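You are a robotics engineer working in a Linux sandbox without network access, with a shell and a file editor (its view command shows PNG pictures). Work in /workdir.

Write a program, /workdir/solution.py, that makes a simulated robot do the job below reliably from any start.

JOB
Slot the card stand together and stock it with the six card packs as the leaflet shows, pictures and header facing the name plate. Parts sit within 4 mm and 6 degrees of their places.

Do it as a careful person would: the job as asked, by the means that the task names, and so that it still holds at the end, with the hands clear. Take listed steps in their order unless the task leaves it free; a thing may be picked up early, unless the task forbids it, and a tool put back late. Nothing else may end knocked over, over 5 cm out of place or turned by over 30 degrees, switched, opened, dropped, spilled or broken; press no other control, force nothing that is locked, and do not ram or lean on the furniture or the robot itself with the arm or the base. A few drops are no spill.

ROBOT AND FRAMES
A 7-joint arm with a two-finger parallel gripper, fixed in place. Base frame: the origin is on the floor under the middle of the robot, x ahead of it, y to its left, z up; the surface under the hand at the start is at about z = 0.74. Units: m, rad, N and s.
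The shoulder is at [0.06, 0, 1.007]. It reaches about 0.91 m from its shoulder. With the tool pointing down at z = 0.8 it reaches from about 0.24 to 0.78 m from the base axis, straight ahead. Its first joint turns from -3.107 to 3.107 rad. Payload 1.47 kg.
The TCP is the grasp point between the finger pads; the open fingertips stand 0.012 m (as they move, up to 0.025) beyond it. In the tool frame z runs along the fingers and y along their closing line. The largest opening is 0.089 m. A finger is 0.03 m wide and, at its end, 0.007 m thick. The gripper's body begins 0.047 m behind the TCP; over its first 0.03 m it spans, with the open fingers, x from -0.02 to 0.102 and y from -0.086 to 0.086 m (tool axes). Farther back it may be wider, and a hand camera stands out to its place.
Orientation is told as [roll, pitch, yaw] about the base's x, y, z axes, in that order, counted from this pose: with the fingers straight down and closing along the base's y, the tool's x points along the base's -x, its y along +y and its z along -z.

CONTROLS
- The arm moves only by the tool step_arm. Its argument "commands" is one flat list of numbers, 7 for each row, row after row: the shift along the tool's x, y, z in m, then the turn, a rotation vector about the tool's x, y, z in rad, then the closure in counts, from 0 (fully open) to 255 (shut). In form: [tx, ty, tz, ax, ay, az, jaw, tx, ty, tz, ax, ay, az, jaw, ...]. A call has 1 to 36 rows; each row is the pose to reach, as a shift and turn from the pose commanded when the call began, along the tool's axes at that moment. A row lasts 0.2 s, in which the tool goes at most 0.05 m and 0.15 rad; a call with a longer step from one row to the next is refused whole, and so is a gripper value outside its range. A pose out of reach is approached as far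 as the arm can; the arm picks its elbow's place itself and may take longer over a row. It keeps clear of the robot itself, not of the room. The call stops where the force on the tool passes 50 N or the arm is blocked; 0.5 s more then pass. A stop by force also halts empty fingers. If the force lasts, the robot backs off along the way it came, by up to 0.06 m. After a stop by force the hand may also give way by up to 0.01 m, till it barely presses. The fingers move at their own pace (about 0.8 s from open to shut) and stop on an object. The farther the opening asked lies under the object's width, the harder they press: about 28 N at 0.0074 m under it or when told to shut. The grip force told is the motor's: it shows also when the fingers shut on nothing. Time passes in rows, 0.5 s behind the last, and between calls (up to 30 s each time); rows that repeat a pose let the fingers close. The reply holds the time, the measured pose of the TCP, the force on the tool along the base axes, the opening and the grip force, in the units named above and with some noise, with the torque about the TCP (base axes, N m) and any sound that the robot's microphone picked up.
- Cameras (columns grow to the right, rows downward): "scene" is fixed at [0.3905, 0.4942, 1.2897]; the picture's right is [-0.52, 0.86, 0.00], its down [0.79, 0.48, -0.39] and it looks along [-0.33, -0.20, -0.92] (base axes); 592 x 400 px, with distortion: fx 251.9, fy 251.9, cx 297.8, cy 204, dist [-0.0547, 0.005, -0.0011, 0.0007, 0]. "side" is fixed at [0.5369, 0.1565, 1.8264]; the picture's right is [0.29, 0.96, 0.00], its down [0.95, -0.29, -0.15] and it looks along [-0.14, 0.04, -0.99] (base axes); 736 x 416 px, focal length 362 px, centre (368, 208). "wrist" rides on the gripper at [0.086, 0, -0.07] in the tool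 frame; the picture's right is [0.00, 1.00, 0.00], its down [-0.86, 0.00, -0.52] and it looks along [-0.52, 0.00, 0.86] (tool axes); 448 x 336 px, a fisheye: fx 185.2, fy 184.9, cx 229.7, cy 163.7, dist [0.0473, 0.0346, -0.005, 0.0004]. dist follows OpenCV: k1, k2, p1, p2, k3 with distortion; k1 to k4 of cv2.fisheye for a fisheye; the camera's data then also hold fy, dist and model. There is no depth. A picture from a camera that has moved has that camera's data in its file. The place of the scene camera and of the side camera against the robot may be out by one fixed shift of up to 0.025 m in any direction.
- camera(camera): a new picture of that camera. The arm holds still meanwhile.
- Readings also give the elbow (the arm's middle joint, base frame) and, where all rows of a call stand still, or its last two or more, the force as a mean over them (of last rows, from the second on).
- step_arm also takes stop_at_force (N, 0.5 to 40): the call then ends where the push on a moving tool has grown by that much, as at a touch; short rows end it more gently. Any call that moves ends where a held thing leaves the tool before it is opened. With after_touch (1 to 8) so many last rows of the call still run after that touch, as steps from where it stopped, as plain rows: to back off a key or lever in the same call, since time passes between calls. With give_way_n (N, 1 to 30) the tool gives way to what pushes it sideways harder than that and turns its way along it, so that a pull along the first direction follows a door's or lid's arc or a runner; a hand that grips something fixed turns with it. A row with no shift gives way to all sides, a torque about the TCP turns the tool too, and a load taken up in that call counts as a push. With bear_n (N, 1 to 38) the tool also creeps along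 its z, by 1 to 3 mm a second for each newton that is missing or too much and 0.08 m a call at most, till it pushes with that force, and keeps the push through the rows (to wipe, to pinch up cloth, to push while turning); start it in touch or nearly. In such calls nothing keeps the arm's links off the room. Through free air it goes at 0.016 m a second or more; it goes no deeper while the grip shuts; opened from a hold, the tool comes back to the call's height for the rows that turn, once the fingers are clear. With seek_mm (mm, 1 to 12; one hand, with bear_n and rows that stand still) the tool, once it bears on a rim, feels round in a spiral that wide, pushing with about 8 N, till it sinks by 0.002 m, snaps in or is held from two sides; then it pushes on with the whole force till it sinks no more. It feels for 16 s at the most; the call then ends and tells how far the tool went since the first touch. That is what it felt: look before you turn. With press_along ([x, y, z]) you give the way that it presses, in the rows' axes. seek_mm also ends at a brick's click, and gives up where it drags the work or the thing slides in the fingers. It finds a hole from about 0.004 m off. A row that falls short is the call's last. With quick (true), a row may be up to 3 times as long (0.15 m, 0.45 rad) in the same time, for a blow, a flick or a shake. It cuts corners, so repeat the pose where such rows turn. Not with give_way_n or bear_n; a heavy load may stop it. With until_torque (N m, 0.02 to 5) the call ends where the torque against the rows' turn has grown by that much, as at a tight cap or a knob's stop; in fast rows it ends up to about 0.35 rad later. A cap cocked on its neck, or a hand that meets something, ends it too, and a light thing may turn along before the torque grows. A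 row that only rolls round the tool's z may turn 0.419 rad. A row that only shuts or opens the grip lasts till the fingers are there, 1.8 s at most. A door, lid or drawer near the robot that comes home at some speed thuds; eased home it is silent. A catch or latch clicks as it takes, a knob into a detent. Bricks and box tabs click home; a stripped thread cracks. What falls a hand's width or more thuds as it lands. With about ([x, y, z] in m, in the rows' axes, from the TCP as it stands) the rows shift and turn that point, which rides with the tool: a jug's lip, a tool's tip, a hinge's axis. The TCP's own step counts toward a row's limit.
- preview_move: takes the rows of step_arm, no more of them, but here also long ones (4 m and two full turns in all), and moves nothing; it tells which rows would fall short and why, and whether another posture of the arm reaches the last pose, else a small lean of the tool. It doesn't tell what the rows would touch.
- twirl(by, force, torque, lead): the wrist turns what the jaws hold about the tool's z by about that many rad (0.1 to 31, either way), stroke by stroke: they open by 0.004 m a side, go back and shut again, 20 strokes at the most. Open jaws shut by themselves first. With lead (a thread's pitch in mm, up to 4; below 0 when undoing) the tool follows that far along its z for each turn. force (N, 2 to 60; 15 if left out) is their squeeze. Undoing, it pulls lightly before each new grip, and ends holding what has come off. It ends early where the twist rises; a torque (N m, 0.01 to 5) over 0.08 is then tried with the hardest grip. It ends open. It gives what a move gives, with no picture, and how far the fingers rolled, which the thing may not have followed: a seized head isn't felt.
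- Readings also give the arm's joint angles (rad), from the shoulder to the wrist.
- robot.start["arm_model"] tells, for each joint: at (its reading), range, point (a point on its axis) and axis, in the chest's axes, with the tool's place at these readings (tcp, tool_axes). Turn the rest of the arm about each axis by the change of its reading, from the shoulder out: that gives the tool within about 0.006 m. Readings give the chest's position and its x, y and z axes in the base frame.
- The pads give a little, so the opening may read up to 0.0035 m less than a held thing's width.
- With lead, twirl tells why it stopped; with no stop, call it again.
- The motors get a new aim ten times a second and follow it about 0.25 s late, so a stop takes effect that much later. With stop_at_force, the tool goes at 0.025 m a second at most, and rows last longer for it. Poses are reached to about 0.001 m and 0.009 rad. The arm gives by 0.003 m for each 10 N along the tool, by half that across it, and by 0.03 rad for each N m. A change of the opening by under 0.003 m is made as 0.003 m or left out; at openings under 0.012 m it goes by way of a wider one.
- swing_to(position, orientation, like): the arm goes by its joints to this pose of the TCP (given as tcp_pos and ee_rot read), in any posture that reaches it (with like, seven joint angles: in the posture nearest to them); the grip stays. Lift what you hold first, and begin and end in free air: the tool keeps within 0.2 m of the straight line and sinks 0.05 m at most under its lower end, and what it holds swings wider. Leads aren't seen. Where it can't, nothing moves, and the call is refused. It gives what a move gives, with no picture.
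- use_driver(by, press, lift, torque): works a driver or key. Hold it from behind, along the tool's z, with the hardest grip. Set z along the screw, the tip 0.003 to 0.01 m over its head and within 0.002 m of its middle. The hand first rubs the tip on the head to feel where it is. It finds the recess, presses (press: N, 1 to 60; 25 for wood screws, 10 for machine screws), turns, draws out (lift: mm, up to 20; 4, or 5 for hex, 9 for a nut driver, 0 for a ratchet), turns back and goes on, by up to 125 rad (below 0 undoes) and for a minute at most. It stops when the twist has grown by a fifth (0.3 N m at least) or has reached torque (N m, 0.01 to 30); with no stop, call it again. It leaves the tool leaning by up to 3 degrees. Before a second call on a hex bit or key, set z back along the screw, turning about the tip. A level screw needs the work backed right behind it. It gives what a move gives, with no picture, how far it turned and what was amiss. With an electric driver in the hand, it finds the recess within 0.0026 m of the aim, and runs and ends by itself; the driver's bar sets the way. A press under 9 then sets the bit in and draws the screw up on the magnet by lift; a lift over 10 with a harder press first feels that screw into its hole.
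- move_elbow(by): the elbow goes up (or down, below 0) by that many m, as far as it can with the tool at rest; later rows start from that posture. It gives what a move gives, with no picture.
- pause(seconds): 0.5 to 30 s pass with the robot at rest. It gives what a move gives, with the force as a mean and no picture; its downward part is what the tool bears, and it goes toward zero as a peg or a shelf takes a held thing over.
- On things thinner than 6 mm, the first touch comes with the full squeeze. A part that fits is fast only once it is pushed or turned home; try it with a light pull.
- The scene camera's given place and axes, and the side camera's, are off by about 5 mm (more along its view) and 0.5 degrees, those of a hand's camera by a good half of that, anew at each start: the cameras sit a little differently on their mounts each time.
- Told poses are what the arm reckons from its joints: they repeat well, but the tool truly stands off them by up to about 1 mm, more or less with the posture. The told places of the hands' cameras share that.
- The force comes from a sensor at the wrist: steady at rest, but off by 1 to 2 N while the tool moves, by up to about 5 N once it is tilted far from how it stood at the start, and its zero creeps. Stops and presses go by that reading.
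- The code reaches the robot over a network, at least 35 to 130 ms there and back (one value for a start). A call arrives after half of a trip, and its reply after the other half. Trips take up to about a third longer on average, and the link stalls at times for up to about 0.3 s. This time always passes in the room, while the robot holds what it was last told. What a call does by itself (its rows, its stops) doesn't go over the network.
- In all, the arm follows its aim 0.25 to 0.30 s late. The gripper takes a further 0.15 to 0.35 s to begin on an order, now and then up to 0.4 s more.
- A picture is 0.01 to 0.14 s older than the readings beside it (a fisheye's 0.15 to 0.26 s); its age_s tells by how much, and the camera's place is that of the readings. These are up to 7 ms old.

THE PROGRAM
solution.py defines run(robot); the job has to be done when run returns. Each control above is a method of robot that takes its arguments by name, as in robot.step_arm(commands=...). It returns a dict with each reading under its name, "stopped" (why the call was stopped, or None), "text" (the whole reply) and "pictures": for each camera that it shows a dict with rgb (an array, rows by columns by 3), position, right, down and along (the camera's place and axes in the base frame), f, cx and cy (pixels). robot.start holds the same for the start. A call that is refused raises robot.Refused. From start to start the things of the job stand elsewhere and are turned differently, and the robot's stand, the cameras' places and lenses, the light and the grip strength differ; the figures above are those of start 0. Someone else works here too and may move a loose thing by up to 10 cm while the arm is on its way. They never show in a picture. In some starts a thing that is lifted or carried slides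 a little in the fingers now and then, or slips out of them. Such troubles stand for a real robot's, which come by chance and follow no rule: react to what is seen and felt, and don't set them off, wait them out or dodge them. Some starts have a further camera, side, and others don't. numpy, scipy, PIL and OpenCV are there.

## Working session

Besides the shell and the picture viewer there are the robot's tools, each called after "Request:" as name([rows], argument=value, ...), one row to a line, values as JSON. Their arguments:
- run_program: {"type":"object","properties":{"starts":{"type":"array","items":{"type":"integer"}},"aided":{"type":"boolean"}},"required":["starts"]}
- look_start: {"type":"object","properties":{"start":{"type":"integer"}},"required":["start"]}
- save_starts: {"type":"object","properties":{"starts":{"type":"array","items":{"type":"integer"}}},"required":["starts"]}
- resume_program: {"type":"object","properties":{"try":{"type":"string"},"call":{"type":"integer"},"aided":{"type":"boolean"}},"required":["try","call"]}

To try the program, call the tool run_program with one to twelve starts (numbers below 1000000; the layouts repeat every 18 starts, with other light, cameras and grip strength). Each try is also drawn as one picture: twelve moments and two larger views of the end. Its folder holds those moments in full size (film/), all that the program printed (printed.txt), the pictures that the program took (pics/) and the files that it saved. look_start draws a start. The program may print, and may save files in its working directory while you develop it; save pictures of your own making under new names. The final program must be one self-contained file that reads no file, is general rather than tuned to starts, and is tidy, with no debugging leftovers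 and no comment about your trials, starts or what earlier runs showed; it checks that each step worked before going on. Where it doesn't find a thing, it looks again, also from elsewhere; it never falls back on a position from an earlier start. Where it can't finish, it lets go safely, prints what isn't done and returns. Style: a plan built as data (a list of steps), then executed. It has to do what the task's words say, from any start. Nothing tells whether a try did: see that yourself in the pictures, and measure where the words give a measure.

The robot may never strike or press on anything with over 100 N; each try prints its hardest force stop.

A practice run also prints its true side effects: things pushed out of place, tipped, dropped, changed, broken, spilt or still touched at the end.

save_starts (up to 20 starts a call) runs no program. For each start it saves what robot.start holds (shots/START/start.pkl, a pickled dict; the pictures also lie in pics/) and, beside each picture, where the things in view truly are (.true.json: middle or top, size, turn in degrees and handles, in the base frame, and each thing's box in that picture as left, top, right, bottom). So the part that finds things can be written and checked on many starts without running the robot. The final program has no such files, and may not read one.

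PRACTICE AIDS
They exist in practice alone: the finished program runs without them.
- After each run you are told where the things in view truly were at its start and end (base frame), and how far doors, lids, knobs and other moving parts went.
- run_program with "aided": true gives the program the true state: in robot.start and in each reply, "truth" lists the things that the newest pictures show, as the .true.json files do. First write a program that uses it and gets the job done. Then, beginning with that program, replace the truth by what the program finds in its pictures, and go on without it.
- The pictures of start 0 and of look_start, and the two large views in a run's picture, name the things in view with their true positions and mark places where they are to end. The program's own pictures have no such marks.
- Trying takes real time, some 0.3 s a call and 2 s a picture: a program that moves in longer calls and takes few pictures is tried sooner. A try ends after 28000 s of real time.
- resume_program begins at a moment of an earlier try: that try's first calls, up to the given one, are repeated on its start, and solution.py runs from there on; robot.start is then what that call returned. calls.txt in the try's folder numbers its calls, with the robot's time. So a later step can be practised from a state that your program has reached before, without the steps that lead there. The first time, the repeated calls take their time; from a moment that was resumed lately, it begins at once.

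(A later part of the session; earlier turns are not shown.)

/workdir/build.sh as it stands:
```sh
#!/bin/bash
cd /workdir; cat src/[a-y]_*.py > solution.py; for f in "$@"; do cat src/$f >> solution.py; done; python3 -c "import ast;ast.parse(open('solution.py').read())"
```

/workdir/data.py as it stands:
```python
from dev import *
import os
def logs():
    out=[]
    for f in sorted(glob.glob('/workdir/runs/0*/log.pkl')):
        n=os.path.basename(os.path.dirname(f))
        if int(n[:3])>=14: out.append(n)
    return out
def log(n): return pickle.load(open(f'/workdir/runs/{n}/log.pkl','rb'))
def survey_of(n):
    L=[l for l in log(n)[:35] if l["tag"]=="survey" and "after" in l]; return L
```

View /workdir/runs/035_start109/film.png

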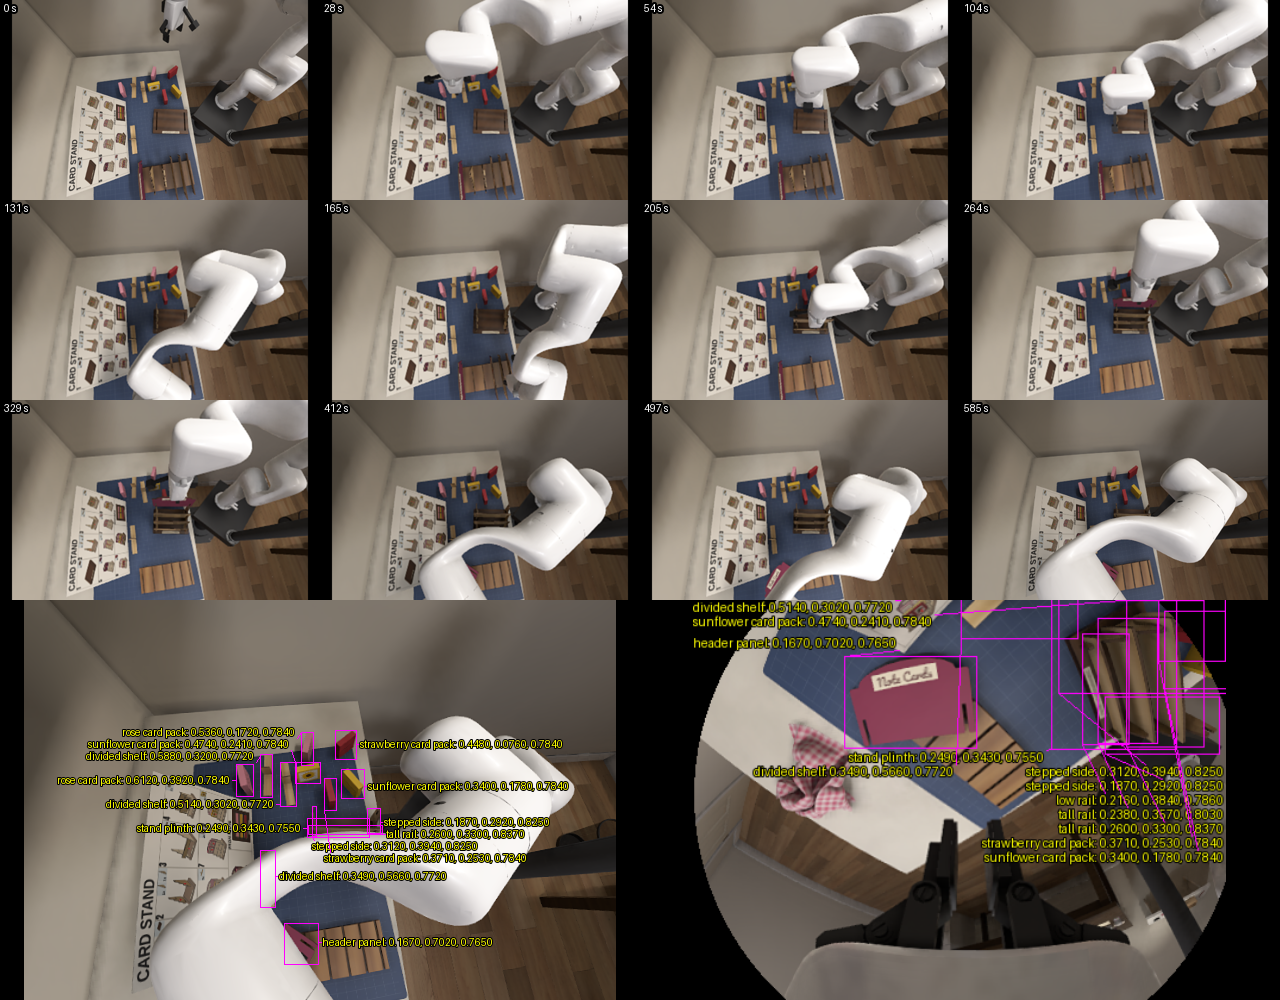

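```bash
cd /workdir; ls runs/035_start109 runs/035_start109/pics | head -30; ls runs/035_start109/pics | wc -l; cat runs/035_start109/printed.txt; sed -n 105,150p runs/035_start109/calls.txt | tr '\n' ';'; echo; cat t49.py; cat t51.py
```

```text
runs/035_start109:
calls.txt
film
film.png
pics
printed.txt
solution.py

runs/035_start109/pics:
000_scene.json
000_scene.png
000_side.json
000_side.png
000_wrist.json
000_wrist.png
002_wrist.json
002_wrist.png
005_wrist.json
005_wrist.png
009_wrist.json
009_wrist.png
012_wrist.json
012_wrist.png
014_wrist.json
014_wrist.png
017_wrist.json
017_wrist.png
019_wrist.json
019_wrist.png
022_wrist.json
154
Stopped at: install header, because no header can be taken.
Not in place: header, shelf, shelf, shelf, rose pack, rose pack, sunflower pack, sunflower pack, strawberry pack, strawberry pack
105 240.9 s step_arm;106 242.7 s step_arm;107 242.8 s camera;108 244.0 s step_arm;109 248.0 s step_arm;110 249.2 s move_elbow;111 249.2 s camera;112 250.5 s step_arm;113 252.6 s step_arm;114 254.2 s step_arm;115 254.2 s camera;116 255.7 s step_arm;117 263.6 s step_arm;118 263.7 s camera;119 264.9 s step_arm;120 268.8 s step_arm;121 271.2 s step_arm;122 271.3 s camera;123 272.5 s step_arm;124 276.3 s step_arm;125 278.7 s step_arm;126 278.8 s camera;127 280.0 s step_arm;128 283.8 s step_arm;129 286.1 s step_arm;130 286.1 s camera;131 287.4 s step_arm;132 291.0 s step_arm;133 293.2 s step_arm;134 293.3 s camera;135 294.6 s step_arm;136 298.1 s step_arm;137 300.3 s step_arm;138 300.4 s camera;139 301.6 s step_arm;140 305.1 s step_arm;141 307.3 s step_arm;142 307.4 s camera;143 308.6 s step_arm;144 311.6 s step_arm;145 313.4 s step_arm;146 313.5 s camera;147 314.8 s step_arm;148 318.1 s step_arm;149 320.4 s step_arm;150 320.4 s camera;
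# true end errors from the last truth in aided logs
from data import *
def errors(T):
    pl=[t for t in T if 'plinth' in t['name']][0]; P=flat(*pl['centre'][:2],.764,pl['yaw']*DEG); out=[]
    for st in FITTINGS:
        sh=SHAPES[st.part]; lo=(sh.boxes[:,0]-sh.boxes[:,1]).min(0); hi=(sh.boxes[:,0]+sh.boxes[:,1]).max(0); want=np.array(st.place)*MM+(lo+hi)/2
        key='side' if 'side' in st.part else st.part.split(' pack')[0]
        c=[(np.linalg.norm(apply(inverse(P),t['centre'])-want),t['tilt'],abs(wrap((t['yaw']-pl['yaw'])*DEG*(1+st.reversible))/(1+st.reversible))/DEG,apply(inverse(P),t['centre'])-want) for t in T if key in t['name']]
        out.append(min(c,key=lambda c:c[0]) if c else (9,0,0,0))
    return out
if __name__=='__main__':
  for n in logs():
    if n[:3] in sys.argv[1:]:
        L=log(n); T={}
        T=max((l['truth'] for l in L[-3:]),key=len); e=errors(T)
        print(n,len(T),' '.join(f'{x[0]*1000:.1f}' for x in e),'| tilt',max(abs(x[1]) for x in e),'yaw',round(max(x[2] for x in e)))
# front views of the finished stand, rectified
from data import *
def front(n):
    L=log(n); best=None
    for l in L[-3:]:
        p=pic_m(l); pl=[b for b in bodies_of(l) if b.name=='plinth'][0].pose
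        e=apply(inverse(pl),p.pose[:3,3])
        if best is None or e[1]<best[0]: best=(e[1],p,pl)
    _,p,pl=best; eye=p.pose[:3,3]; c=apply(pl,(0,0,.085)); z=unit(c-eye); x=unit(np.cross(z,Z)); y=np.cross(z,x)
    u,v=np.meshgrid(np.linspace(-.115,.115,380),np.linspace(-.1,.09,310)); im=sample(p.rgb,p.project(c+u[...,None]*x+v[...,None]*y),cv2.INTER_CUBIC)
    im=(np.clip(im/np.percentile(im,99.5),0,1)**.4*255).astype(np.uint8).copy(); cv2.putText(im,n,(5,20),0,.6,(0,255,255),2); return im
save('s.png',grid([front(n) for n in logs() if n[:3]==sys.argv[1]],5))
```

```bash
cd /workdir && sed -n 150,185p runs/035_start109/calls.txt | tr '\n' ';'; ./build.sh z_dev.py && python -c "import solution"
```

```text
150 320.4 s camera;151 321.7 s step_arm;152 325.2 s step_arm;153 327.4 s step_arm;154 327.4 s camera;155 328.6 s step_arm;156 331.7 s step_arm;157 333.5 s step_arm;158 335.3 s step_arm;159 344.4 s step_arm;160 344.4 s camera;161 345.6 s step_arm;162 347.3 s step_arm;163 348.5 s step_arm;164 348.5 s camera;165 349.7 s step_arm;166 351.4 s step_arm;167 352.6 s step_arm;168 352.7 s camera;169 353.8 s step_arm;170 355.4 s step_arm;171 356.6 s step_arm;172 356.7 s camera;173 357.9 s step_arm;174 359.4 s step_arm;175 360.6 s step_arm;176 360.7 s camera;177 361.9 s step_arm;178 363.6 s step_arm;179 364.8 s step_arm;180 364.9 s camera;181 366.0 s step_arm;182 367.7 s step_arm;183 368.9 s step_arm;184 368.9 s camera;185 370.3 s step_arm;
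```

Request:
run_program(starts=[109], aided=true)

```text
start 109: the program ran to its end; ended at 2218 s after 887 calls; force stops 0; side effects: none; picture: runs/036_start109/film.png
truly, at the start (base frame, m): stand plinth middle [0.249, 0.343, 0.755], turned -141.0 degrees; stepped side middle [0.088, 0.597, 0.824], turned -131.0 degrees; stepped side middle [0.129, 0.644, 0.824], turned -131.0 degrees; low rail middle [-0.002, 0.494, 0.771], turned -41.0 degrees; tall rail middle [0.027, 0.528, 0.788], turned -41.0 degrees; tall rail middle [0.057, 0.562, 0.788], turned -41.0 degrees; header panel middle [0.162, 0.682, 0.814], turned -41.0 degrees; divided shelf middle [0.514, 0.302, 0.772], turned -38.0 degrees; strawberry card pack middle [0.371, 0.253, 0.784], turned -38.0 degrees; strawberry card pack middle [0.448, 0.076, 0.784], turned 82.0 degrees; divided shelf middle [0.588, 0.32, 0.772], turned -46.0 degrees; sunflower card pack middle [0.474, 0.241, 0.784], turned -125.0 degrees; sunflower card pack middle [0.34, 0.178, 0.784], turned -13.0 degrees; divided shelf middle [0.349, 0.566, 0.772], turned -40.0 degrees; rose card pack middle [0.536, 0.172, 0.784], turned 120.0 degrees; rose card pack middle [0.612, 0.392, 0.784], turned 148.0 degrees
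truly, at the end (base frame, m): stand plinth middle [0.25, 0.343, 0.755], turned -141.0 degrees; stepped side middle [0.313, 0.394, 0.825], turned -141.0 degrees; stepped side middle [0.187, 0.292, 0.825], turned -141.0 degrees; low rail middle [0.217, 0.384, 0.786], turned 39.0 degrees; tall rail middle [0.239, 0.356, 0.803], turned -141.0 degrees; tall rail middle [0.261, 0.329, 0.837], turned -141.0 degrees; header panel middle [0.283, 0.302, 0.897], turned -141.0 degrees; divided shelf middle [0.273, 0.316, 0.864], turned 39.0 degrees; strawberry card pack middle [0.371, 0.253, 0.784], turned -38.0 degrees; strawberry card pack middle [0.448, 0.076, 0.784], turned 82.0 degrees; divided shelf middle [0.586, 0.315, 0.772], turned -44.0 degrees; sunflower card pack middle [0.474, 0.241, 0.784], turned -125.0 degrees; sunflower card pack middle [0.34, 0.178, 0.784], turned -13.0 degrees; divided shelf middle [0.276, 0.583, 0.772], turned -71.0 degrees; rose card pack middle [0.536, 0.172, 0.784], turned 120.0 degrees; rose card pack middle [0.612, 0.392, 0.784], turned 148.0 degrees
Stopped at: install shelf, because the shelf does not go in.
Not in place: shelf, shelf, shelf, rose pack, rose pack, sunflower pack, sunflower pack, strawberry pack, strawberry pack
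t290 #39 TROUBLE the part slipped out of the fingers shelf z0.929; lose shelf; t552 #70 TROUBLE the shelf does not go in shelf z0.979; t835 #103 TROUBLE the shelf does not go in shelf z0.985; t1106 #136 TROUBLE the shelf does not go in shelf z0.983; t1386 #169 TROUBLE the shelf does not go in shelf z0.982; t1664 #202 TROUBLE the shelf does not go in shelf z0.987; t1935 #235 TROUBLE the shelf does not go in shelf z0.983; lose shelf | worst 1.3
```

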